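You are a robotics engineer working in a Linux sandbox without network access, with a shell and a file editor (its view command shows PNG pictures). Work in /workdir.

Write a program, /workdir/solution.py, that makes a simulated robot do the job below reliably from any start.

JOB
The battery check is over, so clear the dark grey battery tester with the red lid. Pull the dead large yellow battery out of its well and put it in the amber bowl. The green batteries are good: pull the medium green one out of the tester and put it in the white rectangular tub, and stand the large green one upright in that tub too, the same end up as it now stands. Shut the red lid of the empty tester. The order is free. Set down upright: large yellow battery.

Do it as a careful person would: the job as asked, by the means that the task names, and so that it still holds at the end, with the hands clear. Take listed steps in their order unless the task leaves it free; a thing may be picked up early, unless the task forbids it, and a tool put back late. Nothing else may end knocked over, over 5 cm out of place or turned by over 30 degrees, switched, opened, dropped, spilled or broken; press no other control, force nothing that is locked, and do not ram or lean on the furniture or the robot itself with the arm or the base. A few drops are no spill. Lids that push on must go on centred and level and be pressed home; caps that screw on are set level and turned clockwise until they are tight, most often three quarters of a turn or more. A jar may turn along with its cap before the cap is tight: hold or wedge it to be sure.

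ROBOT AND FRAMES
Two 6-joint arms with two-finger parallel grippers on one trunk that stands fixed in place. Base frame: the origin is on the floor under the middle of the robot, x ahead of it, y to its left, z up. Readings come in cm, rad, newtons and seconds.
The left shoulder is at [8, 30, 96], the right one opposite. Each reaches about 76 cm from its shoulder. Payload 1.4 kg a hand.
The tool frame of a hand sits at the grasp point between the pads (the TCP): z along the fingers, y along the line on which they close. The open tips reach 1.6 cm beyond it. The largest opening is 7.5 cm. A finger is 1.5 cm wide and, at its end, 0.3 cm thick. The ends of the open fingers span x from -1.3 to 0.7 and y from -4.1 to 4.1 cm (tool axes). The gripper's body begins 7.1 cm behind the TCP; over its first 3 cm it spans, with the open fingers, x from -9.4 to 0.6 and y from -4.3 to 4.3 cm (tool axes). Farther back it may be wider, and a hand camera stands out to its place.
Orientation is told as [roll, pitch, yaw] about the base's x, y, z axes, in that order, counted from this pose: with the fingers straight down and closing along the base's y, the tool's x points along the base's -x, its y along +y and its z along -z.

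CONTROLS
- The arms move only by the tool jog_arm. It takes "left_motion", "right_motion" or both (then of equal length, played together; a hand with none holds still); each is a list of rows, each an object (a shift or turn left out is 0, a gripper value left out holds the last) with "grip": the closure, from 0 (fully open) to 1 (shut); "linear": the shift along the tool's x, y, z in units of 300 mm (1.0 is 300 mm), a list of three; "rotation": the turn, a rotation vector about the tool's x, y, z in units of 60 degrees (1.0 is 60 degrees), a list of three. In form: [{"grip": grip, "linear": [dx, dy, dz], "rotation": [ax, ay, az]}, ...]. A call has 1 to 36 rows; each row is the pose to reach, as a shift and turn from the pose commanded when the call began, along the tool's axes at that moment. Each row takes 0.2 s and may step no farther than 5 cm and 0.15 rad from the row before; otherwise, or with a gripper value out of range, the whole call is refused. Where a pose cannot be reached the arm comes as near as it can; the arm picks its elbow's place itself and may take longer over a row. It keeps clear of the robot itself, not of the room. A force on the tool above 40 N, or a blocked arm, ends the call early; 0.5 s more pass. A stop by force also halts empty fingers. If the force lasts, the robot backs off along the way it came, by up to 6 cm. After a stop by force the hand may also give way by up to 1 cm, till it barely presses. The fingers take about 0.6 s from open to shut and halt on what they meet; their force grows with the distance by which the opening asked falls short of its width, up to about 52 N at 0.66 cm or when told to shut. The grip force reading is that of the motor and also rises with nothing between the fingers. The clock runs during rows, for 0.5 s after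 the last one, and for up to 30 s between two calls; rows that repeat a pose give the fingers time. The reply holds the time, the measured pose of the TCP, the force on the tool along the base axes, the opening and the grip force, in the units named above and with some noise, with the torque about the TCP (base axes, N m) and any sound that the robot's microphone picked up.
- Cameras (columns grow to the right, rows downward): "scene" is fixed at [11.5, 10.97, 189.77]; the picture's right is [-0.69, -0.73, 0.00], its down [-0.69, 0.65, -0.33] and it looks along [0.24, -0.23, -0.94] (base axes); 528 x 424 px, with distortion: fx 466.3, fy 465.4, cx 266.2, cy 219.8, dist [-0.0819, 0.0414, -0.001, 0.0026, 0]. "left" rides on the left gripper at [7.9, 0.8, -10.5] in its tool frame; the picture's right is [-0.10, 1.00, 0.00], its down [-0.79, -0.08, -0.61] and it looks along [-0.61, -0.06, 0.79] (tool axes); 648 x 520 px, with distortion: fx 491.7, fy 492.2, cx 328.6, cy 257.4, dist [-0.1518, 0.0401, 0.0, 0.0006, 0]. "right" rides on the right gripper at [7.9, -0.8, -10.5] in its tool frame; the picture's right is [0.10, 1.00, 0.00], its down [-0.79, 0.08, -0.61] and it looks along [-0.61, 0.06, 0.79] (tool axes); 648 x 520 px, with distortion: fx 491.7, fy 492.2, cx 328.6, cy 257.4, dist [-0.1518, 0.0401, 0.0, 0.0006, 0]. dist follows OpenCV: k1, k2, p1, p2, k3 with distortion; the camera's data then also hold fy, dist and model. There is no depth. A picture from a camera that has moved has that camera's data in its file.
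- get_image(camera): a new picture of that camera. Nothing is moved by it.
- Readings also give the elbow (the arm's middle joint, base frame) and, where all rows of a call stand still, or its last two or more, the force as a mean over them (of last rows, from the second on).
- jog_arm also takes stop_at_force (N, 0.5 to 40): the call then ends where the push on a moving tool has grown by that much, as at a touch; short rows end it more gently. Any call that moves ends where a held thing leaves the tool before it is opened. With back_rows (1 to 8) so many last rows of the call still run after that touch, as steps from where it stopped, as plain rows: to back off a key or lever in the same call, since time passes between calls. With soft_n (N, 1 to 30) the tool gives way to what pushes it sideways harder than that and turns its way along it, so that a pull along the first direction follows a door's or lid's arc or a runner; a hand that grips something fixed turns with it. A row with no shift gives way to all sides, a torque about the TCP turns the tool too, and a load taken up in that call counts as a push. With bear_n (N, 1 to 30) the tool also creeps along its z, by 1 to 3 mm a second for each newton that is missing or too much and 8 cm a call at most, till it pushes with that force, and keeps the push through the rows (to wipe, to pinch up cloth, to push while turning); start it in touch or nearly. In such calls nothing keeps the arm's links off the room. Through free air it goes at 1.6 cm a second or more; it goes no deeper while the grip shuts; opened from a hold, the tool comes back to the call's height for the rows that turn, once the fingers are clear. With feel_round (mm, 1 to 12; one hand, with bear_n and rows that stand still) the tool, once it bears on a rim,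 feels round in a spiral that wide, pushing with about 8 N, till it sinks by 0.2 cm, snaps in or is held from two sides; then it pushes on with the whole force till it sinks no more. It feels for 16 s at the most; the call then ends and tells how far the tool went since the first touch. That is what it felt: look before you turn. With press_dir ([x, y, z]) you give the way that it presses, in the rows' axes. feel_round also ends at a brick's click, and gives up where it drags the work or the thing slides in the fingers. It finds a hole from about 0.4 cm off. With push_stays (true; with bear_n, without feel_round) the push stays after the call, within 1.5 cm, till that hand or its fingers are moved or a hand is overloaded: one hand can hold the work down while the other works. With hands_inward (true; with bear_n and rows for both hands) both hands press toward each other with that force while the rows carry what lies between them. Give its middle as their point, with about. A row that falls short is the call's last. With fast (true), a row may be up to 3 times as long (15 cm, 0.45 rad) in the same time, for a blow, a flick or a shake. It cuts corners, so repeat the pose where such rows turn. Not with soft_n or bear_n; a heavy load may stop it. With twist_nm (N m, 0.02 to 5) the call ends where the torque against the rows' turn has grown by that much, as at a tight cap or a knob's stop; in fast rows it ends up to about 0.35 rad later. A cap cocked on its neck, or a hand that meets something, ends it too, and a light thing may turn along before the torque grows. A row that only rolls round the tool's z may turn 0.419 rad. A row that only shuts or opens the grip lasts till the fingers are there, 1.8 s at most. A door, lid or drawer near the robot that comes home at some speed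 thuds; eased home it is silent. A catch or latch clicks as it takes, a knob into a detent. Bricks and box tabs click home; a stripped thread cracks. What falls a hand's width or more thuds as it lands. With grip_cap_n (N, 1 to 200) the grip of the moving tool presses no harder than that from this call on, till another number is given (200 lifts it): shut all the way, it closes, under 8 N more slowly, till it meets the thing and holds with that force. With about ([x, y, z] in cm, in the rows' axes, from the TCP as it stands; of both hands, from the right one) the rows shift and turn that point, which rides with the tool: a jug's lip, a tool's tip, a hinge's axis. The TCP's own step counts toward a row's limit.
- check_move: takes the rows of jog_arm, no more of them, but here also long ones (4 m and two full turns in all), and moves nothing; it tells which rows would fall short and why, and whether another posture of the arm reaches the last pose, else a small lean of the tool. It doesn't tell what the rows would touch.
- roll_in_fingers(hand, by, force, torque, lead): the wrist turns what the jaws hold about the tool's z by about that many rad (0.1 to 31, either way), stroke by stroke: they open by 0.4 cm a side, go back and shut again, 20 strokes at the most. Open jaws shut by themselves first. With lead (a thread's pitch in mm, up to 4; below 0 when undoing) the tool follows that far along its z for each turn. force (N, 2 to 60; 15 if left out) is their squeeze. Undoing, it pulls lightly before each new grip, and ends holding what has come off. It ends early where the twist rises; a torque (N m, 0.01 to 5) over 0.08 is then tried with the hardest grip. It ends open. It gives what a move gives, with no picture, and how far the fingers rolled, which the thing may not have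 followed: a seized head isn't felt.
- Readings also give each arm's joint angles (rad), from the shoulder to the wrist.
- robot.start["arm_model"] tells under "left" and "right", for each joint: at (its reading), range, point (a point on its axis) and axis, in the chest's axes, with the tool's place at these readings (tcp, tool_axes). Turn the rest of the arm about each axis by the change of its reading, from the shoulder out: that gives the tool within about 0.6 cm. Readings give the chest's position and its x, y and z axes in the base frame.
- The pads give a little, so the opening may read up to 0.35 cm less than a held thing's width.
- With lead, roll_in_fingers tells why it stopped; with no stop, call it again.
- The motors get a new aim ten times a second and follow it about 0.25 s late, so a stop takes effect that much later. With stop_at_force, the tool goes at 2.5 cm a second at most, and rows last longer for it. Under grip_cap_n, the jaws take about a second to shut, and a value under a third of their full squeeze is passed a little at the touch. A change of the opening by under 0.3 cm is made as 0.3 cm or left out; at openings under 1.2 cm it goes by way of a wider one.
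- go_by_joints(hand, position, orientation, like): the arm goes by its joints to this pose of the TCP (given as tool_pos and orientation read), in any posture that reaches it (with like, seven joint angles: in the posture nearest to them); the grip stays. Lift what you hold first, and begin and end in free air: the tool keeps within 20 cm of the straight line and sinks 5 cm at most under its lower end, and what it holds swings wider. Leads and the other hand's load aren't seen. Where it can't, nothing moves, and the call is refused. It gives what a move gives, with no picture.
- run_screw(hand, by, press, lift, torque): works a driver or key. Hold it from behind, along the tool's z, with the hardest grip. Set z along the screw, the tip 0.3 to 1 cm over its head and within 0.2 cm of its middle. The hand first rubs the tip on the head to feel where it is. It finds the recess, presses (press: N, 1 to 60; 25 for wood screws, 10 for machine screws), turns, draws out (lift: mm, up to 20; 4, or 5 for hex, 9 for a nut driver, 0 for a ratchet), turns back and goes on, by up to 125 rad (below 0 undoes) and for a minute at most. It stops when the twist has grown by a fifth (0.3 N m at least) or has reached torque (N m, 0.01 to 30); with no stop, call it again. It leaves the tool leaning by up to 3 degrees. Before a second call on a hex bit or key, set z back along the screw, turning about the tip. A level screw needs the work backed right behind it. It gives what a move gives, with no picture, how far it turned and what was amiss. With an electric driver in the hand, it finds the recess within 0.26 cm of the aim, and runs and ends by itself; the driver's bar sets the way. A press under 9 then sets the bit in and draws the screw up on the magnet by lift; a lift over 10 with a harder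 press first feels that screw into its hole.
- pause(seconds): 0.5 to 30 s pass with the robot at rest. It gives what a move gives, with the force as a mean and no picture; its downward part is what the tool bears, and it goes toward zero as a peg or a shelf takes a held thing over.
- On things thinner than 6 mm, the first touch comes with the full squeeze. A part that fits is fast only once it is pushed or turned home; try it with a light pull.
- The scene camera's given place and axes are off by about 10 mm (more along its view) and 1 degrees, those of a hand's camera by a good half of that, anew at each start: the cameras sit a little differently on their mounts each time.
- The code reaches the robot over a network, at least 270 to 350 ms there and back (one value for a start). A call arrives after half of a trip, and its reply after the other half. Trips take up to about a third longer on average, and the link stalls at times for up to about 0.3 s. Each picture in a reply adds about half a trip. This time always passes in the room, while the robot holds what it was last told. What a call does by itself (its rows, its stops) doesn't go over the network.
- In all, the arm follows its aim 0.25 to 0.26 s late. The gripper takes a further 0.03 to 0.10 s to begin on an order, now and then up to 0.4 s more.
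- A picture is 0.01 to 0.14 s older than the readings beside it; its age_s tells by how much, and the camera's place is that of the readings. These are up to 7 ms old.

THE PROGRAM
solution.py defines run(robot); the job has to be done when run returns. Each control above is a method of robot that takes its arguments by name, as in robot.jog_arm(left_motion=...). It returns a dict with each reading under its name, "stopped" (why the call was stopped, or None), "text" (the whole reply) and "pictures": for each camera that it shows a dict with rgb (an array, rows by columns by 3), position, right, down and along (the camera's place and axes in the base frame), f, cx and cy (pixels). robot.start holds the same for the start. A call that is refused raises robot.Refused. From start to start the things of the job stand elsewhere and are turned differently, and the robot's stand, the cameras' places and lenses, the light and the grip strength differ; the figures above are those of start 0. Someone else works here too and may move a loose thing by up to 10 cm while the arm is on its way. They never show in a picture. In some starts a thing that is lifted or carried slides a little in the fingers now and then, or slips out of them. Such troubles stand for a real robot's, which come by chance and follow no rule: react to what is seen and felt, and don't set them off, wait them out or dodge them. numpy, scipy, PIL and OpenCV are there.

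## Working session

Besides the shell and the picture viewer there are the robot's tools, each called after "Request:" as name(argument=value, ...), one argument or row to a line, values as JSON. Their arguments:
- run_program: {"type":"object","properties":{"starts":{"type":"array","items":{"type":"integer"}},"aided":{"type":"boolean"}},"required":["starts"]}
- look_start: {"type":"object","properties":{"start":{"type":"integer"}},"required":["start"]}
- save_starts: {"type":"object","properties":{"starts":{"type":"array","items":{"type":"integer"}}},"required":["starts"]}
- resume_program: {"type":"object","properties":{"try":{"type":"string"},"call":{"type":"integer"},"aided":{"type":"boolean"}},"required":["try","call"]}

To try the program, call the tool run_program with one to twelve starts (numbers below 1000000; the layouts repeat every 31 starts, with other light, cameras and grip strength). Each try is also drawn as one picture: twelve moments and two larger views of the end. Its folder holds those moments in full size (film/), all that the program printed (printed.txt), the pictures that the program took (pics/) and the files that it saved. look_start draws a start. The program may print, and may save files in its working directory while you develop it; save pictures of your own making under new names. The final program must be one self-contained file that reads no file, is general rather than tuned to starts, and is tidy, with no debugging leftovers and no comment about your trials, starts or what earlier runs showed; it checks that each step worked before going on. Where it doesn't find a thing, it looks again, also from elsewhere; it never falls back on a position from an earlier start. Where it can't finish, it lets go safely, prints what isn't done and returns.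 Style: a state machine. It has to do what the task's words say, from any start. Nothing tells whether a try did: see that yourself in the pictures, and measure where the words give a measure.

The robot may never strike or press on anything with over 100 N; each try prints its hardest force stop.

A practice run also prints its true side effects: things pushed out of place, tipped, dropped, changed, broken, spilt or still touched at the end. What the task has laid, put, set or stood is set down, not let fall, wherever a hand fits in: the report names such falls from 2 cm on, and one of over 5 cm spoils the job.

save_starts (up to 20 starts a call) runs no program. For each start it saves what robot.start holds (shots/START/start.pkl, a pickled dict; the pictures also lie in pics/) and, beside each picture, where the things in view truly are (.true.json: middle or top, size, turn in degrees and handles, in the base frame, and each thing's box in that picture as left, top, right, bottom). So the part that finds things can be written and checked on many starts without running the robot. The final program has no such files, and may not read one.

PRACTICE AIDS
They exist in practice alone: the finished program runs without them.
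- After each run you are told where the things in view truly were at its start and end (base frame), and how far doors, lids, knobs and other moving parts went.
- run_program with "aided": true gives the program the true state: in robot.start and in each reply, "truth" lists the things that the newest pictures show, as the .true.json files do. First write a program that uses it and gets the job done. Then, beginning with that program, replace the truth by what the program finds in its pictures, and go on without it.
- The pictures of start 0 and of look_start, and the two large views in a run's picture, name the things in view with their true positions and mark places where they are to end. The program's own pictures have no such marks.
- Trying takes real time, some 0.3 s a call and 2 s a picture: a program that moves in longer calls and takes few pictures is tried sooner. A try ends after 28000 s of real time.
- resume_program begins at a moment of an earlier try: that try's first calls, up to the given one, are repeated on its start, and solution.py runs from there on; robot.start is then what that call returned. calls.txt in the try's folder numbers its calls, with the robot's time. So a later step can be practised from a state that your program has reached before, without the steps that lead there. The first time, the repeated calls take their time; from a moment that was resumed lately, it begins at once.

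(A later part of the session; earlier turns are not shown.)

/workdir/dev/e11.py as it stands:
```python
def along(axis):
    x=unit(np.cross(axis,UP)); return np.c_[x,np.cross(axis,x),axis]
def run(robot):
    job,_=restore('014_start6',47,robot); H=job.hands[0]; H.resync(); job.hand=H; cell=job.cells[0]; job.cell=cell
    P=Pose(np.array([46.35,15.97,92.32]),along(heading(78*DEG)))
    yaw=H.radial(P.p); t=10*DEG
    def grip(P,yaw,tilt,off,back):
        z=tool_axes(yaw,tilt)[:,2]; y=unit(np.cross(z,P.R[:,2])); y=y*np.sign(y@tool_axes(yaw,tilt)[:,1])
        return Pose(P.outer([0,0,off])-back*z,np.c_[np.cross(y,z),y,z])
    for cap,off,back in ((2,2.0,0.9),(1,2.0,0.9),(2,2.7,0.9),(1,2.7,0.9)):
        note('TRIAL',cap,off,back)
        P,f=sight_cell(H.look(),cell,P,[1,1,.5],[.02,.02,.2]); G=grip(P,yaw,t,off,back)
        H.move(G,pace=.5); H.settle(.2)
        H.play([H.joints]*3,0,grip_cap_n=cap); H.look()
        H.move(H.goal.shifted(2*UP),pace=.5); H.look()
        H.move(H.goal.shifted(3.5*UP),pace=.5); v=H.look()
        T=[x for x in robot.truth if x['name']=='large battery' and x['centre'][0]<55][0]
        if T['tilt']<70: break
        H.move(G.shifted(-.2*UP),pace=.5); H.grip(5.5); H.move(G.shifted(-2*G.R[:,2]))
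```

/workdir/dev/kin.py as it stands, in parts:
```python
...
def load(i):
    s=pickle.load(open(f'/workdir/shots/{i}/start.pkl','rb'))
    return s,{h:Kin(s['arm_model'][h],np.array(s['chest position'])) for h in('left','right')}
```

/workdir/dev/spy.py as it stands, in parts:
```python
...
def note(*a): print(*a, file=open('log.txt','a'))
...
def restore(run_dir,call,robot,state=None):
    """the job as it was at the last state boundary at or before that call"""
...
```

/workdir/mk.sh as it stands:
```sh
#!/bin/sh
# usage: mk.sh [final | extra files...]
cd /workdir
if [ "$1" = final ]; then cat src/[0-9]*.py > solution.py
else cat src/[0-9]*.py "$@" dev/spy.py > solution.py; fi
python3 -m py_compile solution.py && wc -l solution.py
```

```bash
cd /workdir; cut -c1-170 runs/023_start8/log.txt | head -42; echo ...; sed -n '/== inspect/,$p' runs/023_start8/log.txt | cut -c1-170 | head -50
```

```text
resumed (np.float64(122.14987310676995), '019_start36', 133, None) pull_lid
== pull_lid  
[1] l t=184 n=9 read=[ 53.02  17.89 108.61] F=[ 7.6 -2.   4.5] w=7.5 gf=0.1  
[2] pic left bowl[67.7, 34.8, 93.6] large[59.9, -1.2, 94.8] large[68.2, 34.4, 95.0] lid[69.9, 15.4, 101.3]a100.0 medium[57.5, -7.6, 94.3] tester[65.7, 15.3, 95.0] tub[59.
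     fit [67.81  4.56 92.05] up=[-0. -0.  1.] f=0.06 
     fit [66.16 14.07 89.31] up=[0.06 0.02 1.  ] f=0.94 
     lid_angle 100
[3] l t=188 n=15 read=[ 60.9   25.16 108.97] F=[ 6.5 -1.   2.3] w=0.0 gf=40.2  
[4] l t=191 n=8 read=[ 67.52  25.44 107.46] F=[-9.6  0.8 -3.3] w=0.0 gf=39.7  
[5] l t=192 n=2 read=[ 67.32  21.11 104.16] F=[-1.9  0.2  0.1] w=0.0 gf=39.8  
[6] l t=193 n=1 read=[ 67.3   21.03 103.92] F=[-14.3   3.9  -4.8] w=0.0 gf=40.1  
[7] l t=194 n=1 read=[ 67.32  20.99 104.  ] F=[-6.4  1.2 -3. ] w=0.0 gf=40.5  
[8] l t=195 n=1 read=[ 67.35  21.   104.07] F=[ 4.4 -1.2  3.2] w=0.0 gf=40.1  
[9] l t=202 n=30 read=[59.26 19.18 96.09] F=[-1.2 -0.1 -0.7] w=0.0 gf=40.3  
== press_lid  
== check_lid  
[10] l t=203 n=3 read=[59.58 19.17 99.71] F=[-2.2  1.7 -3. ] w=0.0 gf=39.9  
[11] l t=205 n=4 read=[ 57.05  19.72 105.21] F=[-1.8  0.5 -3.5] w=7.5 gf=0.0  
[12] l t=208 n=11 read=[ 49.31  21.99 106.08] F=[-4.6 -0.6 -3.3] w=7.5 gf=0.2  
[13] pic left 
     fit [66.38 14.01 89.41] up=[0.04 0.02 1.  ] f=0.94 
     lid_angle 100
!! SETBACK check_lid the lid did not shut
== recover  
== survey  
[14] l t=213 n=16 read=[ 21.46  45.85 110.39] F=[1.5 2.2 4.3] w=7.5 gf=0.1  
[15] pic scene 
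     find_tester 0.85 [69.96 16.96] 2
     find_tub 0.65 [60. -4.] 92
     find_bowl 0.86 [68.25 36.25] 0
== calibrate  
== choose  
== pull_lid  
[16] l t=219 n=16 read=[ 52.18  24.38 105.85] F=[-8.7  2.  -6.6] w=7.5 gf=0.1  
[17] pic left 
     fit [68.92 17.75 91.85] up=[0.01 0.   1.  ] f=0.23 
     fit [66.36 13.54 89.59] up=[0.05 0.03 1.  ] f=0.89 
     lid_angle 100
[18] l t=223 n=15 read=[ 61.25  20.61 106.06] F=[ 6.1 -1.1  1.8] w=0.0 gf=39.7  
[19] l t=226 n=9 read=[ 67.77  20.18 105.06] F=[ 2.3 -1.7  2. ] w=0.0 gf=40.1  
[20] l t=227 n=1 read=[ 67.75  20.12 104.66] F=[10.3 -3.2  3.2] w=0.0 gf=40.1  
[21] l t=228 n=1 read=[ 67.74  20.13 104.5 ] F=[ 1.6 -0.3 -0.3] w=0.0 gf=39.9  
...
== inspect  
[61] pic scene 
     find_tub 0.66 [59.75 -4.  ] 92
     find_bowl 0.86 [68.25 36.25] 0
[62] r t=328 n=17 read=[ 49.9  -12.89 107.36] F=[-8.2 -3.1 -6.1] w=7.5 gf=0.0  
[63] pic right 
     fit [61.9  -6.33 93.84] up=[ 0. -0.  1.] f=0.00 
!! SETBACK inspect the large green battery is no longer in its place
== recover  
== survey  
[64] r t=333 n=17 read=[ 26.44 -45.4  110.11] F=[ 3.  -1.7  2. ] w=7.5 gf=0.0  
[65] pic scene 
     find_tester 0.87 [70.4  16.91] -1
     find_tub 0.66 [59.75 -4.  ] 92
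     find_bowl 0.86 [68.25 36.25] 0
== calibrate  
== choose  
== search large green battery 
[66] pic scene 
     patches []
[67] r t=340 n=19 read=[ 49.76 -13.14 107.22] F=[-2.6 -0.3 -2.4] w=7.5 gf=0.0  
[68] pic right 
     fit [59.16 -2.09 94.5 ] up=[ 0.01 -0.    1.  ] f=0.46 
     fit [58.14 -3.4  95.36] up=[-0.03  0.02  1.  ] f=0.86 
     fit [59.78 -2.13 93.22] up=[-0.71  0.71 -0.05] f=0.27 
     fit [59.64 -2.36 93.52] up=[-0.81 -0.59 -0.03] f=0.46 
     fit [55.67 -9.77 94.79] up=[-0.02  0.01  1.  ] f=0.61 
     fit [55.94 -8.32 92.95] up=[-0.47  0.88 -0.03] f=0.76 
     fit [56.63 -9.37 92.21] up=[ 0.89  0.46 -0.01] f=0.56 
== choose large green battery 
== inspect  
[69] r t=346 n=19 read=[ 26.55 -45.44 110.09] F=[ 3.1 -0.7  3.9] w=7.5 gf=0.1  
[70] pic scene 
     find_tub 0.66 [59.75 -4.  ] 92
     find_bowl 0.86 [68.25 36.25] 0
[71] l t=352 n=18 read=[ 51.69  39.51 105.66] F=[-7.4 -1.5 -3.7] w=7.5 gf=0.1  
[72] pic left 
     fit [68.79 36.63 95.47] up=[0. 0. 1.] f=0.00 
!! SETBACK inspect the large yellow battery is no longer in its place
== recover  
== survey  
[73] l t=357 n=18 read=[ 21.6   45.69 110.36] F=[2.4 0.4 4.2] w=7.5 gf=0.1  
[74] pic scene 
     find_tester 0.87 [70.4  16.91] -1
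     find_tub 0.66 [59.75 -4.  ] 92
     find_bowl 0.86 [68.25 36.25] 0
== calibrate  
== choose  
== search large yellow battery 
[75] pic scene 
```

```bash
cd /workdir; cat > dev/res.py <<'EOF'


def run(robot):
    best=None
    for line in open('/workdir/dev/resume.txt'):
        d,call,*state=line.split(); call=int(call)
        t=[float(l.split()[1]) for l in open(f'/workdir/runs/{d}/calls.txt') if l.split()[0]==str(call)][0]
        gap=abs(t-robot.start['clock'])
        if best is None or gap<best[0]: best=(gap,d,call,state[0] if state else None)
    assert best[0]<1.5,best
    job,name=restore(best[1],best[2],robot,best[3])
    note('resumed',best,name)
    job.wake=getattr(job,name); job.run()
EOF
./mk.sh dev/res.py
```

```text
1899 solution.py
```

Request:
resume_program(
  try="019_start8",
  call=107,
  aided=true,
)

```text
start 8: the program ran to its end; ended at 250 s after 24 calls; force stops 0; side effects: none; picture: runs/024_start8/film.png
truly, at the start (base frame, cm): large battery middle [67.0, 18.4, 95.6], turned -90.0 degrees; amber bowl middle [67.7, 34.8, 93.6], turned 109.0 degrees; medium battery middle [67.0, 14.2, 96.2], turned -90.0 degrees; battery tub middle [59.5, -5.4, 93.4], turned 92.0 degrees; large battery middle [48.2, 14.8, 94.4], turned 111.0 degrees; battery tester lid middle [70.4, 15.0, 101.3], turned to 100.0 degrees (shut 0.0, open 100.0); battery tester middle [66.2, 15.0, 95.0], turned -90.0 degrees; led candle middle [75.6, -12.7, 99.3], turned 60.0 degrees; led candle middle [74.1, 52.4, 99.4], turned 10.0 degrees
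truly, at the end (base frame, cm): large battery middle [68.2, 34.4, 95.0], turned -75.0 degrees; amber bowl middle [67.7, 34.8, 93.6], turned 109.0 degrees; medium battery middle [57.5, -7.6, 94.3], turned -90.0 degrees; battery tub middle [59.5, -5.4, 93.4], turned 92.0 degrees; large battery middle [59.9, -1.2, 94.8], turned 93.0 degrees; battery tester lid middle [67.3, 15.3, 99.2], turned to -0.0 degrees (shut 0.0, open 100.0); headlamp switch middle [61.7, -54.0, 98.2], slid to -0.0 (shut 0.0, open 0.2); headlamp head middle [61.0, -53.9, 95.0], turned to 0.0 degrees (shut 0.0, open 60.0); tail cap middle [60.5, -70.7, 107.2], turned -160.0 degrees; short flashlight switch middle [59.9, -68.9, 95.8], slid to -0.0 (shut 0.0, open 0.2); headlamp middle [65.4, -54.4, 95.8], turned -96.0 degrees
truly, parts that move: battery tester lid turns from 0 (shut) to 100 (open) degrees: 100 at the start, -0 to 100 on the way, -0 at the end; headlamp switch slides from 0 (shut) to 2 (open) mm: -0 at the start, -0 to -0 on the way, -0 at the end; headlamp head turns from 0 (shut) to 60 (open) degrees: 0 at the start, 0 to 0 on the way, 0 at the end; short flashlight switch slides from 0 (shut) to 2 (open) mm: -0 at the start, -0 to -0 on the way, -0 at the end; tap lever turns from 0 (shut) to 35 (open) degrees: 0 at the start, 0 to 0 on the way, 0 at the end
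The job is done.
```

Request:
resume_program(
  try="019_start36",
  call=133,
  aided=true,
)

```text
start 36: the program ran to its end; ended at 299 s after 26 calls; force stops 0; side effects: none; picture: runs/025_start36/film.png
truly, at the start (base frame, cm): large battery middle [67.0, 8.4, 95.6], turned -90.0 degrees; amber bowl middle [54.7, 30.0, 93.6], turned 12.0 degrees; medium battery middle [67.0, 4.2, 96.2], turned -90.0 degrees; battery tub middle [57.2, -17.0, 93.4], turned 136.0 degrees; large battery middle [50.0, 3.9, 94.4], turned -118.0 degrees; battery tester lid middle [70.4, 5.0, 101.3], turned to 100.0 degrees (shut 0.0, open 100.0); led candle middle [75.6, -22.7, 99.3], turned 60.0 degrees; battery tester middle [66.2, 5.0, 95.0], turned -90.0 degrees
truly, at the end (base frame, cm): large battery middle [55.7, 28.2, 95.0], turned -81.0 degrees; amber bowl middle [54.7, 30.0, 93.6], turned 12.0 degrees; medium battery middle [54.1, -13.7, 94.3], turned -120.0 degrees; battery tub middle [57.2, -17.0, 93.4], turned 136.0 degrees; large battery middle [61.0, -18.9, 94.8], turned -152.0 degrees; battery tester lid middle [67.2, 5.3, 99.2], turned to -0.0 degrees (shut 0.0, open 100.0); headlamp switch middle [61.7, -64.0, 98.2], slid to -0.0 (shut 0.0, open 0.2); headlamp head middle [61.0, -63.9, 95.0], turned to 0.0 degrees (shut 0.0, open 60.0); petroleum jelly tub middle [50.4, 80.3, 96.1], turned -88.0 degrees
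truly, parts that move: battery tester lid turns from 0 (shut) to 100 (open) degrees: 100 at the start, -0 to 100 on the way, -0 at the end; headlamp switch slides from 0 (shut) to 2 (open) mm: -0 at the start, -0 to -0 on the way, -0 at the end; headlamp head turns from 0 (shut) to 60 (open) degrees: 0 at the start, 0 to 0 on the way, 0 at the end; tap lever turns from 0 (shut) to 35 (open) degrees: 0 at the start, 0 to 0 on the way, 0 at the end
The job is done.
```

Request:
resume_program(
  try="019_start14",
  call=117,
  aided=true,
)

```text
start 14: the program ran to its end; ended at 367 s after 58 calls; force stops 1, the hardest at 40 N; side effects: none; picture: runs/026_start14/film.png
truly, at the start (base frame, cm): large battery middle [67.0, -1.6, 95.6], turned -90.0 degrees; amber bowl middle [55.4, 21.3, 93.6], turned 19.0 degrees; medium battery middle [67.0, -5.8, 96.2], turned -90.0 degrees; battery tub middle [52.0, -26.8, 93.4], turned -91.0 degrees; large battery middle [47.6, -8.9, 94.4], turned -1.0 degrees; battery tester lid middle [70.4, -5.0, 101.3], turned to 100.0 degrees (shut 0.0, open 100.0); battery tester middle [66.2, -5.0, 95.0], turned -90.0 degrees; led candle middle [74.1, 32.4, 99.4], turned 10.0 degrees
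truly, at the end (base frame, cm): large battery middle [55.9, 21.0, 95.0], turned -81.0 degrees; amber bowl middle [55.4, 21.3, 93.6], turned 19.0 degrees; medium battery middle [52.6, -29.2, 94.3], turned -110.0 degrees; battery tub middle [52.0, -26.8, 93.4], turned -91.0 degrees; large battery middle [52.9, -21.0, 94.8], turned -8.0 degrees; battery tester lid middle [68.5, -4.5, 99.2], turned to -0.0 degrees (shut 0.0, open 100.0)
truly, parts that move: battery tester lid turns from 0 (shut) to 100 (open) degrees: 100 at the start, -0 to 100 on the way, -0 at the end; tap lever turns from 0 (shut) to 35 (open) degrees: 0 at the start, 0 to 0 on the way, 0 at the end
press_lid: the right arm stopped: stopped in row 10 (right hand): the arm was blocked (hand on something outside); the commanded pose is now the measured one
press_lid: the right arm stopped: stopped in row 4 (right hand): the force on the tool passed its limit at 40 N (the readings are from after the stop); the commanded pose is now the measured one
press_lid: the right arm stopped: stopped in row 11 (right hand): the arm was blocked (hand on something outside); the commanded pose is now the measured one
pull_lid: a pose is beyond the right arm
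Not done: the lid is not shut
```

```bash
cd /workdir; for r in 024_start8 025_start36; do sed -n '/== pull_lid/,/== inspect/p' runs/$r/log.txt | cut -c1-150; done; sed -n '1,/== inspect/p' runs/026_start14/log.txt | cut -c1-170 | grep -v find_
```

```text
== pull_lid  
[1] l t=183 n=9 read=[ 53.47  18.47 107.94] F=[-1.7  1.  -2.4] w=7.5 gf=0.1  
[2] pic left bowl[67.7, 34.8, 93.6] large[59.9, -1.2, 94.8] large[68.2, 34.4, 95.0] lid[69.9, 15.4, 101.3]a100.0 medium[57.5, -7.6, 94.3] tester[65.7,
     fit [70.01 17.08 91.39] up=[-0. -0.  1.] f=0.96 
     lid_angle 100
[3] l t=188 n=17 read=[ 65.    16.29 111.05] F=[ 5.2 -0.5  3.1] w=0.0 gf=40.2  
[4] l t=191 n=8 read=[ 71.99  15.59 109.83] F=[-7.5  1.4 -2.3] w=0.0 gf=39.7  
[5] l t=192 n=1 read=[ 72.17  15.5  108.96] F=[-0.5 -0.5 -0.4] w=0.0 gf=39.8  
[6] l t=193 n=1 read=[ 72.15  15.24 108.41] F=[-10.5   4.1  -3.5] w=0.0 gf=40.1  
[7] l t=200 n=30 read=[ 64.55  14.49 101.71] F=[-2.2  0.8  1.3] w=0.0 gf=40.5  
== press_lid  
[8] l t=203 n=10 read=[ 64.84  14.4  101.87] F=[-2.   0.9 -2.4] w=0.0 gf=40.4  
[9] l t=207 n=15 read=[ 64.88  14.21 101.76] F=[-5.6  2.3 -3.4] w=0.0 gf=40.4  ['heard: click']
== check_lid  
[10] l t=208 n=3 read=[ 64.8   14.21 106.27] F=[-12.7   4.6  -4.3] w=0.0 gf=40.4  
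[11] l t=210 n=4 read=[ 62.02  15.07 106.78] F=[ 7.8 -2.7  3.4] w=7.5 gf=0.0  
[12] l t=213 n=12 read=[ 53.65  18.21 107.24] F=[ 6.4 -2.5  2.5] w=7.5 gf=0.1  
[13] pic left lid[67.3, 15.3, 99.2]a-0.0
     fit [69.97 17.1  91.36] up=[-0. -0.  1.] f=0.83 
     lid_angle 0
== choose  
== inspect  
== pull_lid  
[1] l t=233 n=9 read=[ 54.38  10.32 109.45] F=[ 8.  -4.4  4.8] w=7.5 gf=0.0  
[2] pic left bowl[54.7, 30.0, 93.6] large[55.7, 28.2, 95.0] large[61.0, -18.9, 94.8] lid[69.9, 5.4, 101.3]a100.0 medium[54.1, -13.7, 94.3] tester[65.6
     fit [67.91  3.94 91.49] up=[-0.01 -0.    1.  ] f=0.95 
     lid_angle 100
[3] l t=239 n=21 read=[ 64.69   6.69 112.52] F=[ 4.8 -2.2  0.6] w=0.0 gf=45.1  
[4] l t=242 n=8 read=[ 71.17   4.81 111.67] F=[-11.3   4.1  -4.6] w=0.0 gf=44.8  
[5] l t=243 n=1 read=[ 71.23   4.72 111.73] F=[-12.8   4.8  -3.6] w=0.0 gf=45.1  
[6] l t=244 n=1 read=[ 71.22   4.54 111.04] F=[ 3.9 -1.2  2.1] w=0.0 gf=44.8  
[7] l t=245 n=1 read=[ 71.24   4.5  110.29] F=[-3.1  1.3  0.2] w=0.0 gf=44.2  
[8] l t=246 n=1 read=[ 71.2    4.53 110.5 ] F=[-8.7  3.7 -2.8] w=0.0 gf=44.4  
[9] l t=252 n=29 read=[ 64.2    3.74 103.38] F=[-5.9  2.9  0.5] w=0.0 gf=44.8  
== press_lid  
[10] l t=255 n=10 read=[ 64.22   3.57 103.93] F=[-8.3  5.4 -3.6] w=0.0 gf=44.4  
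[11] l t=259 n=14 read=[ 64.32   3.43 103.7 ] F=[ 4.9 -2.3 -1.3] w=0.0 gf=44.5  
[12] l t=264 n=17 read=[ 64.46   3.45 103.54] F=[11.9 -5.9  1.8] w=0.0 gf=44.1  ['heard: click']
== check_lid  
[13] l t=265 n=3 read=[ 64.13   3.51 107.37] F=[ 2.3 -1.   0.2] w=0.0 gf=45.0  
[14] l t=268 n=10 read=[ 54.23  10.03 108.36] F=[-11.2   3.9  -7.1] w=7.45 gf=0.0  
[15] pic left lid[67.2, 5.3, 99.2]a-0.0
     fit [67.91  3.85 91.42] up=[-0.01  0.    1.  ] f=0.78 
     lid_angle 1
== choose  
== inspect  
resumed (0.0, '019_start14', 117, None) pull_lid
== pull_lid  
[1] l t=203 n=15 read=[ 26.17  44.5  109.81] F=[2.7 0.9 1.9] w=7.5 gf=0.0  
[2] r t=207 n=18 read=[ 52.8   -9.54 108.17] F=[-3.7 -3.  -1. ] w=7.5 gf=0.1  
[3] pic right bowl[55.4, 21.3, 93.6] large[52.9, -21.0, 94.8] large[55.9, 21.0, 95.0] lid[70.3, -4.3, 101.3]a100.0 medium[52.6, -29.2, 94.3] tester[66.1, -4.6, 95.0] tub[
     fit [70.53 -4.93 91.35] up=[-0.    0.01  1.  ] f=0.92 
     lid_angle 100
[4] r t=213 n=23 read=[ 65.76  -5.43 110.73] F=[2.6 0.7 2.5] w=0.0 gf=38.9  
[5] r t=216 n=9 read=[ 72.42  -3.35 110.06] F=[-0.6  0.1  1.2] w=0.0 gf=39.2  
[6] r t=217 n=1 read=[ 72.41  -3.42 107.97] F=[-11.2  -5.2  -3.2] w=0.0 gf=38.9  
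[7] r t=225 n=36 read=[ 64.72  -4.03 101.2 ] F=[-7.5 -2.9 -0.5] w=0.0 gf=38.8  
[8] r t=226 n=3 read=[ 64.82  -3.93 101.18] F=[-8.8 -4.5 -0.6] w=0.0 gf=38.9  
== press_lid  
[9] r t=229 n=10 read=[ 64.92  -3.81 101.39] F=[-9.  -5.4 -6.3] w=0.0 gf=38.7  
[10] r t=233 n=14 read=[ 65.02  -3.7  101.68] F=[12.8  6.4  3.2] w=0.0 gf=38.5  
[11] r t=237 n=17 read=[ 65.54  -3.52 102.27] F=[10.5  5.4  3.7] w=0.0 gf=38.4  
[12] r t=240 n=20 read=[ 66.48  -3.42 101.02] F=[-13.4  -6.3  -1.8] w=0.0 gf=38.9 stopped in row 10 (right hand): the arm was blocked (hand on something outside); the com
!! SETBACK press_lid the right arm stopped: stopped in row 10 (right hand): the arm was blocked (hand on something outside); the commanded pose is now the measured one
== recover  
== survey  
[13] r t=242 n=4 read=[ 63.09  -4.95 103.26] F=[ 1.6 -0.7 -2.2] w=7.46 gf=0.0  ['stops so far: 1']
[14] r t=247 n=23 read=[ 26.07 -42.8  111.46] F=[ 0.3  1.2 -0.4] w=7.46 gf=0.0  ['stops so far: 1']
[15] pic scene lid[67.7, -4.6, 99.2]a-0.0
== calibrate  
== choose  
== pull_lid  
[16] r t=254 n=18 read=[ 52.11 -10.24 106.46] F=[0.5 1.4 0.2] w=7.46 gf=0.0  ['stops so far: 1']
[17] pic right tester[66.2, -4.6, 95.0]
     fit [70.53 -4.93 91.25] up=[0.   0.01 1.  ] f=0.83 
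     lid_angle 0
[18] r t=258 n=9 read=[ 57.05  -6.64 104.74] F=[3.1 0.3 0.4] w=0.0 gf=42.9  ['stops so far: 1']
[19] r t=260 n=9 read=[ 63.25  -4.53 100.74] F=[-7.2 -2.8 -2.2] w=0.0 gf=42.9  ['stops so far: 1']
[20] r t=262 n=1 read=[ 63.86  -4.35 101.1 ] F=[-1.1  0.  -0.3] w=0.0 gf=43.1  ['stops so far: 1']
[21] r t=263 n=1 read=[ 63.79  -4.65 101.37] F=[ 0.5  0.3 -0.9] w=0.0 gf=43.0  ['stops so far: 1']
[22] r t=264 n=1 read=[ 63.75  -4.6  101.39] F=[4.4 1.9 0. ] w=0.0 gf=43.0  ['stops so far: 1']
[23] r t=265 n=1 read=[ 63.75  -4.6  101.39] F=[2.8 2.  0.3] w=0.0 gf=42.7  ['stops so far: 1']
[24] r t=269 n=16 read=[ 63.91  -4.52 101.  ] F=[6.2 2.9 3.4] w=0.0 gf=43.4  ['stops so far: 1']
== press_lid  
[25] r t=272 n=11 read=[62.94 -4.96 98.8 ] F=[-6.6 -2.6 -2.7] w=0.0 gf=43.1  ['stops so far: 1']
[26] r t=275 n=14 read=[62.   -5.52 97.21] F=[ 3.7  2.1 -1.2] w=0.0 gf=43.2  ['stops so far: 1']
[27] r t=277 n=16 read=[59.52 -6.56 93.24] F=[5.2 2.6 1.3] w=0.0 gf=0.0 stopped in row 4 (right hand): the force on the tool passed its limit at 40 N (the readings are fr
!! SETBACK press_lid the right arm stopped: stopped in row 4 (right hand): the force on the tool passed its limit at 40 N (the readings are from after the stop); the comm
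== recover  
== survey  
[28] r t=279 n=7 read=[57.11 -7.28 97.43] F=[5.  2.1 0. ] w=0.0 gf=0.0  ['stops so far: 2, the hardest at 40 N']
[29] r t=281 n=6 read=[ 51.69  -9.59 106.15] F=[-3.6 -2.8 -3.7] w=7.47 gf=0.0  ['stops so far: 2, the hardest at 40 N']
[30] r t=286 n=18 read=[ 26.   -42.35 108.75] F=[ 4.  -0.6  3.7] w=7.47 gf=0.1  ['stops so far: 2, the hardest at 40 N']
[31] pic scene lid[68.5, -4.5, 99.2]a-0.0
== calibrate  
== choose  
== pull_lid  
[32] r t=293 n=19 read=[ 53.41  -9.78 106.97] F=[-10.4  -5.2  -7.2] w=7.47 gf=0.2  ['stops so far: 2, the hardest at 40 N']
[33] pic right tester[66.9, -4.6, 95.0]
     fit [71.28 -4.88 91.32] up=[-0.    0.01  1.  ] f=0.83 
     lid_angle 0
[34] r t=297 n=10 read=[ 58.32  -6.43 105.82] F=[-0.8 -0.1 -1. ] w=0.0 gf=43.5  ['stops so far: 2, the hardest at 40 N']
[35] r t=300 n=9 read=[ 64.91  -4.29 102.45] F=[-3.4 -0.9 -0.5] w=0.0 gf=43.7  ['stops so far: 2, the hardest at 40 N']
[36] r t=304 n=16 read=[ 65.79  -3.88 100.96] F=[6.3 2.9 3.6] w=0.0 gf=43.5  ['stops so far: 2, the hardest at 40 N']
== press_lid  
[37] r t=307 n=10 read=[ 66.    -3.86 101.85] F=[9.9 4.6 3.4] w=0.0 gf=44.1  ['stops so far: 2, the hardest at 40 N']
[38] r t=310 n=14 read=[ 66.34  -3.99 101.14] F=[-5.4 -2.5 -3.5] w=0.0 gf=44.1  ['stops so far: 2, the hardest at 40 N']
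[39] r t=315 n=17 read=[ 66.81  -4.28 101.1 ] F=[ 1.6  1.2 -1.2] w=0.0 gf=44.0  ['stops so far: 2, the hardest at 40 N']
[40] r t=318 n=21 read=[ 67.92  -3.78 100.74] F=[-17.1  -7.4  -0.5] w=0.0 gf=43.7 stopped in row 11 (right hand): the arm was blocked (hand on something outside); the com
!! SETBACK press_lid the right arm stopped: stopped in row 11 (right hand): the arm was blocked (hand on something outside); the commanded pose is now the measured one
== recover  
== survey  
[41] r t=319 n=4 read=[ 64.68  -5.16 103.73] F=[6.2 3.6 0.4] w=7.48 gf=0.0  ['stops so far: 3, the hardest at 40 N']
[42] r t=325 n=23 read=[ 26.02 -42.69 111.62] F=[ 2.2 -0.3  3.1] w=7.48 gf=0.0  ['stops so far: 3, the hardest at 40 N']
[43] pic scene 
== calibrate  
== choose  
== pull_lid  
[44] r t=332 n=19 read=[ 53.2  -10.07 106.43] F=[-6.9 -3.2 -3.8] w=7.48 gf=0.0  ['stops so far: 3, the hardest at 40 N']
[45] pic right tester[67.0, -4.5, 95.0]
     fit [71.3  -4.81 91.29] up=[0. 0. 1.] f=0.83 
     lid_angle 0
[46] r t=336 n=10 read=[ 57.97  -6.65 104.87] F=[7.6 3.1 2.7] w=0.0 gf=43.8  ['stops so far: 3, the hardest at 40 N']
!! SETBACK pull_lid a pose is beyond the right arm
== recover  
== survey  
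[47] r t=341 n=21 read=[ 26.04 -42.69 111.68] F=[1.7 1.1 2.2] w=0.0 gf=43.3  ['stops so far: 3, the hardest at 40 N']
[48] pic scene 
== calibrate  
== choose  
== inspect  
```

View /workdir/runs/026_start14/film.png

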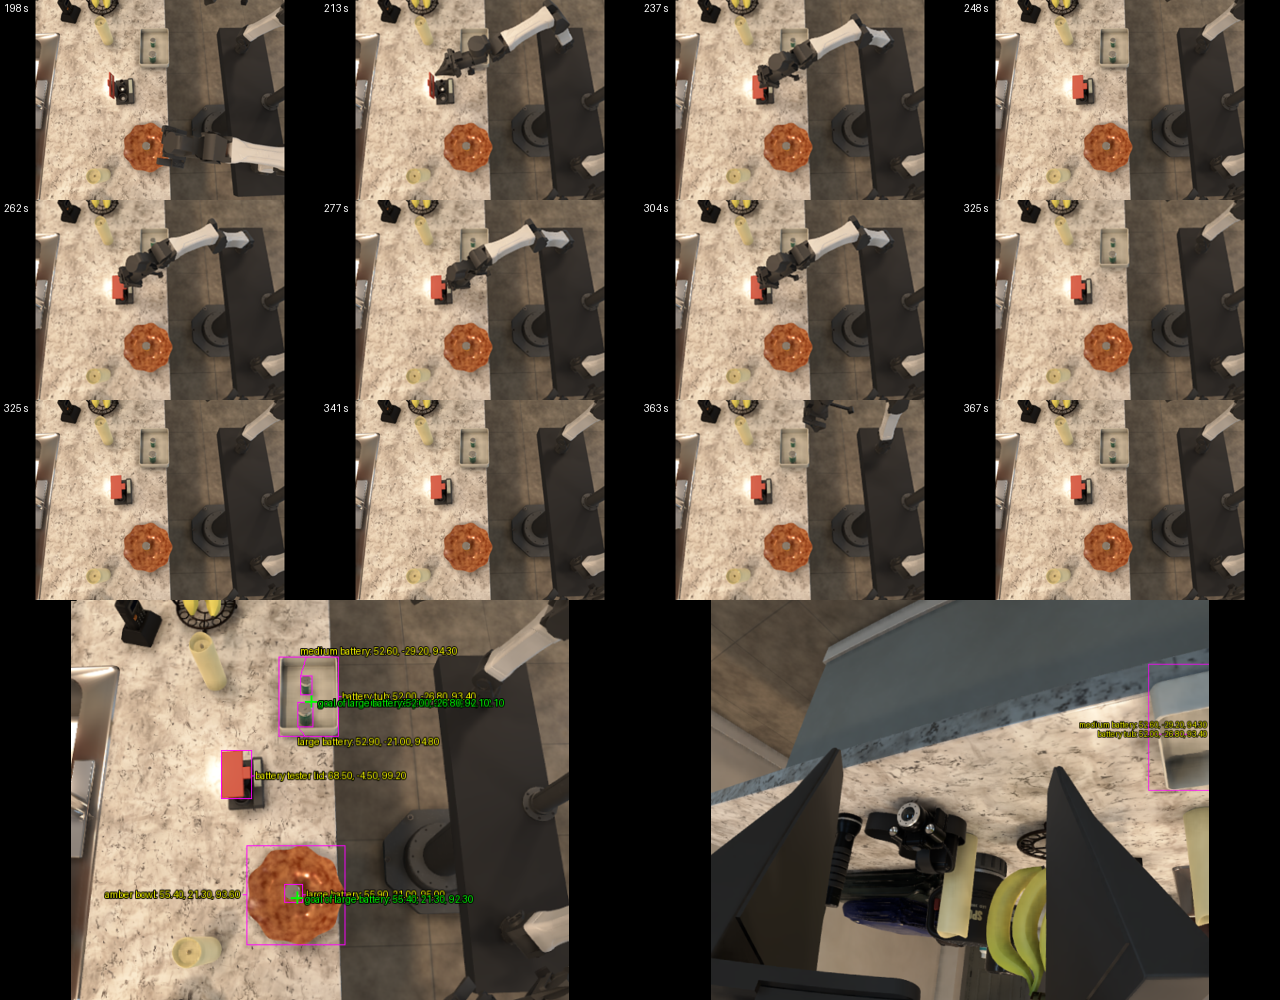

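```bash
cd /workdir; python3 - <<'EOF'
import pickle
S,L=pickle.load(open('runs/026_start14/log.pkl','rb'))
for n in (11,12,40):
    print(n,L[n-1][2]['text'][:900]); print()
EOF
grep -l click runs/*/log.txt runs/*/printed.txt 2>/dev/null; for f in dev/e9.py dev/e10.py dev/e11.py; do echo "#### $f"; grep -n "bear_n\|press" $f | head; done
```

```text
11 clock: 237.4
left_tool_pos: [26.09, 44.49, 109.67]
left_orientation: [0.019, -0.605, 0.562]
left_ft_force: [2.1, 0.8, 1.6]
left_moment: [0.05, -0.01, -0.02]
left_width: 7.5
left_finger_force: 0.0
left_joint angles: [-0.627, -0.38, 0.0, 1.721, 1.196, 1.555, -0.052]
left_elbow: [-0.29, 25.42, 120.5]
right_tool_pos: [65.54, -3.52, 102.27]
right_orientation: [0.087, -1.044, 0.159]
right_ft_force: [10.5, 5.4, 3.7]
right_moment: [0.02, 0.06, 0.01]
right_width: 0.0
right_finger_force: 38.4
right_joint angles: [0.45, 0.86, 0.0, 0.754, 0.49, 1.735, 0.147]
right_elbow: [25.81, -20.4, 113.2]
right joints allow a turn about the tool's z of: [1.92, -2.094]
chest position: [-0.01, 0.01, 96.01]
chest axes: [[1.0, 0.0, 0.0], [0.0, 1.0, 0.0], [0.0, 0.0, 1.0]]

12 clock: 240.2
left_tool_pos: [26.09, 44.52, 109.67]
left_orientation: [0.021, -0.605, 0.562]
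left_ft_force: [-0.3, -1.8, -0.2]
left_moment: [-0.02, -0.02, 0.02]
left_width: 7.5
left_finger_force: 0.1
left_joint angles: [-0.627, -0.38, 0.0, 1.721, 1.196, 1.555, -0.054]
left_elbow: [-0.29, 25.42, 120.5]
right_tool_pos: [66.48, -3.42, 101.02]
right_orientation: [0.089, -1.075, 0.143]
right_ft_force: [-13.4, -6.3, -1.8]
right_moment: [0.05, 0.01, -0.07]
right_width: 0.0
right_finger_force: 38.9
right_joint angles: [0.45, 0.869, 0.0, 0.812, 0.393, 1.751, 0.147]
right_elbow: [26.0, -20.4, 113.01]
right joints allow a turn about the tool's z of: [1.92, -2.094]
chest position: [-0.02, 0.01, 96.01]
chest axes: [[1.0, 0.0001, 0.0002], [-0.0001, 1.0, 0.0], [-0.0002, 0.0, 1.0]]
heard: click
stops so far: 1
stopped in row 10 (right hand): the arm was blocked (hand on something outside); the commanded 

40 clock: 317.6
left_tool_pos: [26.08, 44.51, 109.66]
left_orientation: [0.021, -0.605, 0.562]
left_ft_force: [-0.7, -1.2, -0.3]
left_moment: [0.0, -0.03, 0.01]
left_width: 7.5
left_finger_force: 0.0
left_joint angles: [-0.627, -0.38, 0.0, 1.721, 1.196, 1.555, -0.052]
left_elbow: [-0.29, 25.42, 120.5]
right_tool_pos: [67.92, -3.78, 100.74]
right_orientation: [0.089, -1.088, 0.152]
right_ft_force: [-17.1, -7.4, -0.5]
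right_moment: [0.06, -0.28, -0.09]
right_width: 0.0
right_finger_force: 43.7
right_joint angles: [0.431, 0.935, 0.0, 0.709, 0.414, 1.73, 0.129]
right_elbow: [27.1, -20.29, 111.62]
right joints allow a turn about the tool's z of: [1.92, -2.094]
chest position: [-0.02, 0.01, 96.01]
chest axes: [[1.0, 0.0001, 0.0002], [-0.0001, 1.0, 0.0], [-0.0002, 0.0, 1.0]]
stops so far: 3, the hardest at 40 N
stopped in row 11 (right hand): the arm was blocked (hand on something outside); the co

runs/011_start0/log.txt
runs/013_start0/log.txt
runs/014_start3/log.txt
runs/018_start0/log.txt
runs/019_start8/log.txt
runs/024_start8/log.txt
runs/025_start36/log.txt
runs/026_start14/log.txt
runs/014_start3/printed.txt
#### dev/e9.py
#### dev/e10.py
#### dev/e11.py
```

```bash
cd /workdir; for r in 010_start0 011_start0 012_start0 013_start0; do echo "--- $r"; ls runs/$r | head -20 | tr '\n' ' '; tail -22 runs/$r/log.txt | cut -c1-210; done; grep -rn "bear_n" dev/*.py dev/src_v1/*.py runs/*/solution.py 2>/dev/null | cut -c1-200 | head
```

```text
--- 010_start0
calls.txt film film.png log.pkl log.txt o007_001.jpg o007_002.jpg o007_003.jpg o012_004.jpg o012_005.jpg o015_006.jpg o018_007.jpg o021_008.jpg o024_009.jpg o026_010.jpg o038_011.jpg o043_012.jpg o050_013.jpg o056_014.jpg o060_015.jpg [107] pic right large[52.4, 9.7, 95.0]
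     fit [52.17  9.63 95.58] up=[-0.02 -0.03  1.  ] f=0.91 
== choose large yellow battery
== shut_lid large yellow battery
[108] r t=165 n=11 read=[ 45.85 -12.27 110.51] F=[5.3 3.6 3.5] w=7.48 gf=0.0  
[109] r t=167 n=2 read=[ 48.68 -11.07 110.43] F=[-5.6 -2.6 -5.3] w=7.48 gf=0.0  
[110] r t=168 n=1 read=[ 48.37 -11.23 109.63] F=[-4.7 -2.6 -3.4] w=7.48 gf=0.0  
[111] pic right 
     fit [ 54.28 -10.49  91.33] up=[0.02 0.01 1.  ] f=0.81 
[112] r t=170 n=4 read=[ 55.92  -9.35 109.41] F=[-10.3  -4.5  -7.3] w=0.0 gf=37.6  
[113] r t=176 n=25 read=[ 49.93  -8.68 102.91] F=[3.9 1.1 4.6] w=0.0 gf=37.7  
[114] pic right lid[52.3, -10.3, 99.3]a3.5 tester[50.8, -10.4, 95.0]
[115] r t=178 n=3 read=[ 50.02  -8.64 102.84] F=[3.5 0.5 5.2] w=0.0 gf=38.0  
[116] pic right lid[52.3, -10.3, 99.3]a3.3
[117] r t=180 n=3 read=[ 50.13  -8.52 102.79] F=[3.9 1.3 6.4] w=0.0 gf=37.8  
[118] pic right lid[52.3, -10.3, 99.3]a3.2
[119] r t=181 n=3 read=[ 50.24  -8.41 102.71] F=[3.5 2.  8.6] w=0.0 gf=37.7  
[120] pic right lid[52.3, -10.3, 99.3]a3.1
[121] r t=184 n=5 read=[ 47.71  -9.78 106.31] F=[-4.7 -4.5 -3.7] w=0.0 gf=37.7  
[122] r t=186 n=5 read=[ 39.16 -11.95 107.99] F=[3.6 1.4 2.1] w=7.5 gf=0.1  
[123] pic right lid[52.3, -10.3, 99.3]a4.0
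[124] r t=191 n=21 read=[ 26.34 -44.07 110.2 ] F=[ 4.2 -0.1  1.9] w=7.5 gf=0.0  
--- 011_start0
calls.txt film film.png log.pkl log.txt pics printed.txt solution.py [1] r t=177 n=3 read=[ 49.89  -8.72 102.73] F=[3.8 1.6 6.1] w=0.0 gf=37.7  
F 3 drift [-0.05 -0.03 -0.17] dq [ 0.49 17.08 11.95 41.47 -2.32 -3.1 ] moved [-0.49  0.47  3.68 -0.32 -0.74  2.17] cmd [-0.87 -0.42 -2.11]
[2] pic right bowl[51.6, 9.9, 93.6] large[49.2, -32.2, 94.8] large[52.4, 9.7, 95.0] lid[52.3, -10.3, 99.3]a3.0 medium[41.5, -31.2, 94.3] tester[50.8, -10.4, 95.0] tub[44.2, -32.2, 93.4]
[3] r t=179 n=3 read=[ 49.83  -8.68 102.56] F=[2.3 1.5 7.9] w=0.0 gf=38.1  
F 6 drift [-0.11  0.01 -0.34] dq [-1.17 34.84 21.35 87.35 -6.62 -4.82] moved [ 1.17  0.26  9.9  -5.03  0.52  2.94] cmd [-1.85 -0.89 -4.11]
[4] pic right lid[52.3, -10.3, 99.2]a1.8
[5] r t=181 n=3 read=[ 49.64  -8.78 102.23] F=[ 0.4  0.3 10.5] w=0.0 gf=37.6  ['heard: click']
F 9 drift [-0.3  -0.09 -0.67] dq [ -2.06  54.42  26.61 128.6  -12.3   -6.37] moved [ 2.06 -1.77 20.26 -5.14  3.14  3.55] cmd [-2.92 -1.41 -6.02]
[6] pic right lid[52.3, -10.3, 99.2]a-0.0
[7] r t=183 n=3 read=[ 49.63  -8.84 102.07] F=[-1.3  0.4 12.9] w=0.0 gf=37.8  
F 12 drift [-0.31 -0.15 -0.83] dq [ -0.82  69.36  42.59 166.61 -14.09  -5.17] moved [ 0.82  0.84 19.91 -1.99  1.88  1.42] cmd [-4.07 -1.97 -7.81]
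[8] pic right 
[9] r t=185 n=3 read=[ 49.61  -8.8  101.93] F=[ 1.  -0.2 16.8] w=0.0 gf=37.9  
F 15 drift [-0.33 -0.11 -0.97] dq [ -0.46  86.7   53.13 213.02 -13.52  -6.64] moved [ 0.46  1.06 25.   -7.24 -1.74  1.95] cmd [-5.3  -2.58 -9.48]
[10] pic right 
[11] r t=187 n=3 read=[ 50.45  -8.64 103.06] F=[ 1.6 -0.3  2.1] w=0.0 gf=37.6 stopped in row 3 (right hand): the arm was blocked (hand on something outside); the commanded pose is now the measured one ['stops s
--- 012_start0
calls.txt film film.png log.pkl log.txt pics printed.txt solution.py [1] r t=179 n=12 read=[ 50.88  -8.19 102.72] F=[2.5 0.5 5.5] w=0.0 gf=37.7  
F 8 drift [ 0.94  0.5  -0.18] moved [   1.19  -11.48   80.93 -156.8     4.22    1.58] [4.44, 1.88, 6.82]
[2] pic right bowl[51.6, 9.9, 93.6] large[52.4, 9.7, 95.0] lid[52.3, -10.3, 99.3]a3.3 tester[50.8, -10.4, 95.0] tub[44.2, -32.2, 93.4]
[3] r t=183 n=12 read=[ 52.16  -7.53 102.42] F=[ 2.8 -0.2 10. ] w=0.0 gf=37.5  
F 14 drift [ 2.22  1.16 -0.48] moved [   2.46  -12.13  189.59 -390.34   10.19    3.49] [3.19, 1.15, 8.98]
[4] pic right lid[52.3, -10.3, 99.3]a3.8
[5] r t=187 n=12 read=[ 53.95  -7.25 103.11] F=[ 0.3 -1.   0.5] w=0.0 gf=37.8 stopped in row 12 (right hand): the arm was blocked (hand on something outside); the commanded pose is now the measured one ['stops 
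F 20 drift [4.01 1.44 0.21] moved [  -0.44    6.23  291.12 -685.36   36.77    0.61] [-0.56, -0.59, 12.79]
[6] pic right lid[52.7, -10.3, 99.7]a13.4 tester[51.1, -10.4, 95.0]
[7] r t=189 n=3 read=[ 53.79  -7.35 106.62] F=[ 0.6 -0.8 -4.3] w=0.0 gf=37.9  ['stops so far: 1']
[8] pic right 
--- 013_start0
calls.txt film film.png log.pkl log.txt pics printed.txt solution.py lean 0 errs [(np.float64(3.1), np.float64(0.1)), (np.float64(6.1), np.float64(0.2)), (np.float64(9.0), np.float64(0.3)), (np.float64(11.9), np.float64(0.4)), (np.float64(14.6), np.float64(0.5)), (np.float64(17.
[1] r t=179 n=10 read=[ 49.97  -8.93 102.65] F=[-0.8 -0.7  3.5] w=0.0 gf=37.7 stopped in row 10 (right hand): the arm was blocked (hand on something outside); the commanded pose is now the measured one ['heard:
the right arm stopped: stopped in row 10 (right hand): the arm was blocked (hand on something outside); the commanded pose is now the measured one [1.53, 0.56, 28.06]
[2] r t=180 n=2 read=[ 49.54  -8.84 102.63] F=[-4.1 -1.5  0.5] w=0.0 gf=37.8  ['stops so far: 1']
[3] pic right bowl[51.6, 9.9, 93.6] large[52.4, 9.7, 95.0] lid[52.3, -10.3, 99.2]a-0.0 tester[50.8, -10.4, 95.0] tub[44.2, -32.2, 93.4]
lean 0 errs [(np.float64(3.1), np.float64(0.1)), (np.float64(6.1), np.float64(0.2)), (np.float64(9.0), np.float64(0.3)), (np.float64(11.9), np.float64(0.4)), (np.float64(14.6), np.float64(0.5)), (np.float64(17.
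[4] r t=183 n=6 read=[ 49.95  -8.8  102.63] F=[ 0.5 -1.2  3.7] w=0.0 gf=37.4 stopped in row 6 (right hand): the arm was blocked (hand on something outside); the commanded pose is now the measured one ['stops so
the right arm stopped: stopped in row 6 (right hand): the arm was blocked (hand on something outside); the commanded pose is now the measured one None
[5] r t=184 n=2 read=[ 49.62  -8.71 102.67] F=[-1.8 -1.   1.7] w=0.0 gf=37.6  ['stops so far: 2']
[6] pic right 
lean 15 errs [(np.float64(2.6), np.float64(0.08)), (np.float64(5.1), np.float64(0.16)), (np.float64(7.6), np.float64(0.24)), (np.float64(10.0), np.float64(0.32)), (np.float64(11.8), np.float64(0.37)), (np.float
[7] r t=188 n=10 read=[ 50.95  -7.91 102.88] F=[ 0.9 -0.5  2.1] w=0.0 gf=37.8 stopped in row 10 (right hand): the arm was blocked (hand on something outside); the commanded pose is now the measured one ['stops 
the right arm stopped: stopped in row 10 (right hand): the arm was blocked (hand on something outside); the commanded pose is now the measured one [-1.56, -1.08, 18.15]
[8] r t=190 n=2 read=[ 50.03  -8.39 102.72] F=[0.4 0.1 0.9] w=0.0 gf=37.2  ['stops so far: 3']
[9] pic right 
lean 25 errs [(np.float64(2.2), np.float64(0.06)), (np.float64(4.3), np.float64(0.12)), (np.float64(6.4), np.float64(0.19)), (np.float64(8.4), np.float64(0.25)), (np.float64(10.4), np.float64(0.31)), (np.float6
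[10] r t=194 n=11 read=[ 51.92  -7.3  103.2 ] F=[0.9 0.9 3.1] w=0.0 gf=37.7 stopped in row 11 (right hand): the arm was blocked (hand on something outside); the commanded pose is now the measured one ['stops so
the right arm stopped: stopped in row 11 (right hand): the arm was blocked (hand on something outside); the commanded pose is now the measured one [-1.62, -0.77, 17.72]
[11] r t=195 n=2 read=[ 49.86  -8.49 102.69] F=[-0.4 -0.6 -0.1] w=0.0 gf=37.9  ['stops so far: 4']
[12] pic right 
[13] r t=197 n=3 read=[ 49.12  -8.97 106.66] F=[-5.4 -3.3 -4.1] w=0.0 gf=37.6  ['stops so far: 4']
[14] pic right 
dev/e8.py:9:        r=H.reply=robot.jog_arm(right_motion=[{'linear':[0,0,0]}]*12,bear_n=F,press_dir=list(H.command.R.T@-UP))
runs/012_start0/solution.py:1169:        r=H.reply=robot.jog_arm(right_motion=[{'linear':[0,0,0]}]*12,bear_n=F,press_dir=list(H.command.R.T@-UP))
```

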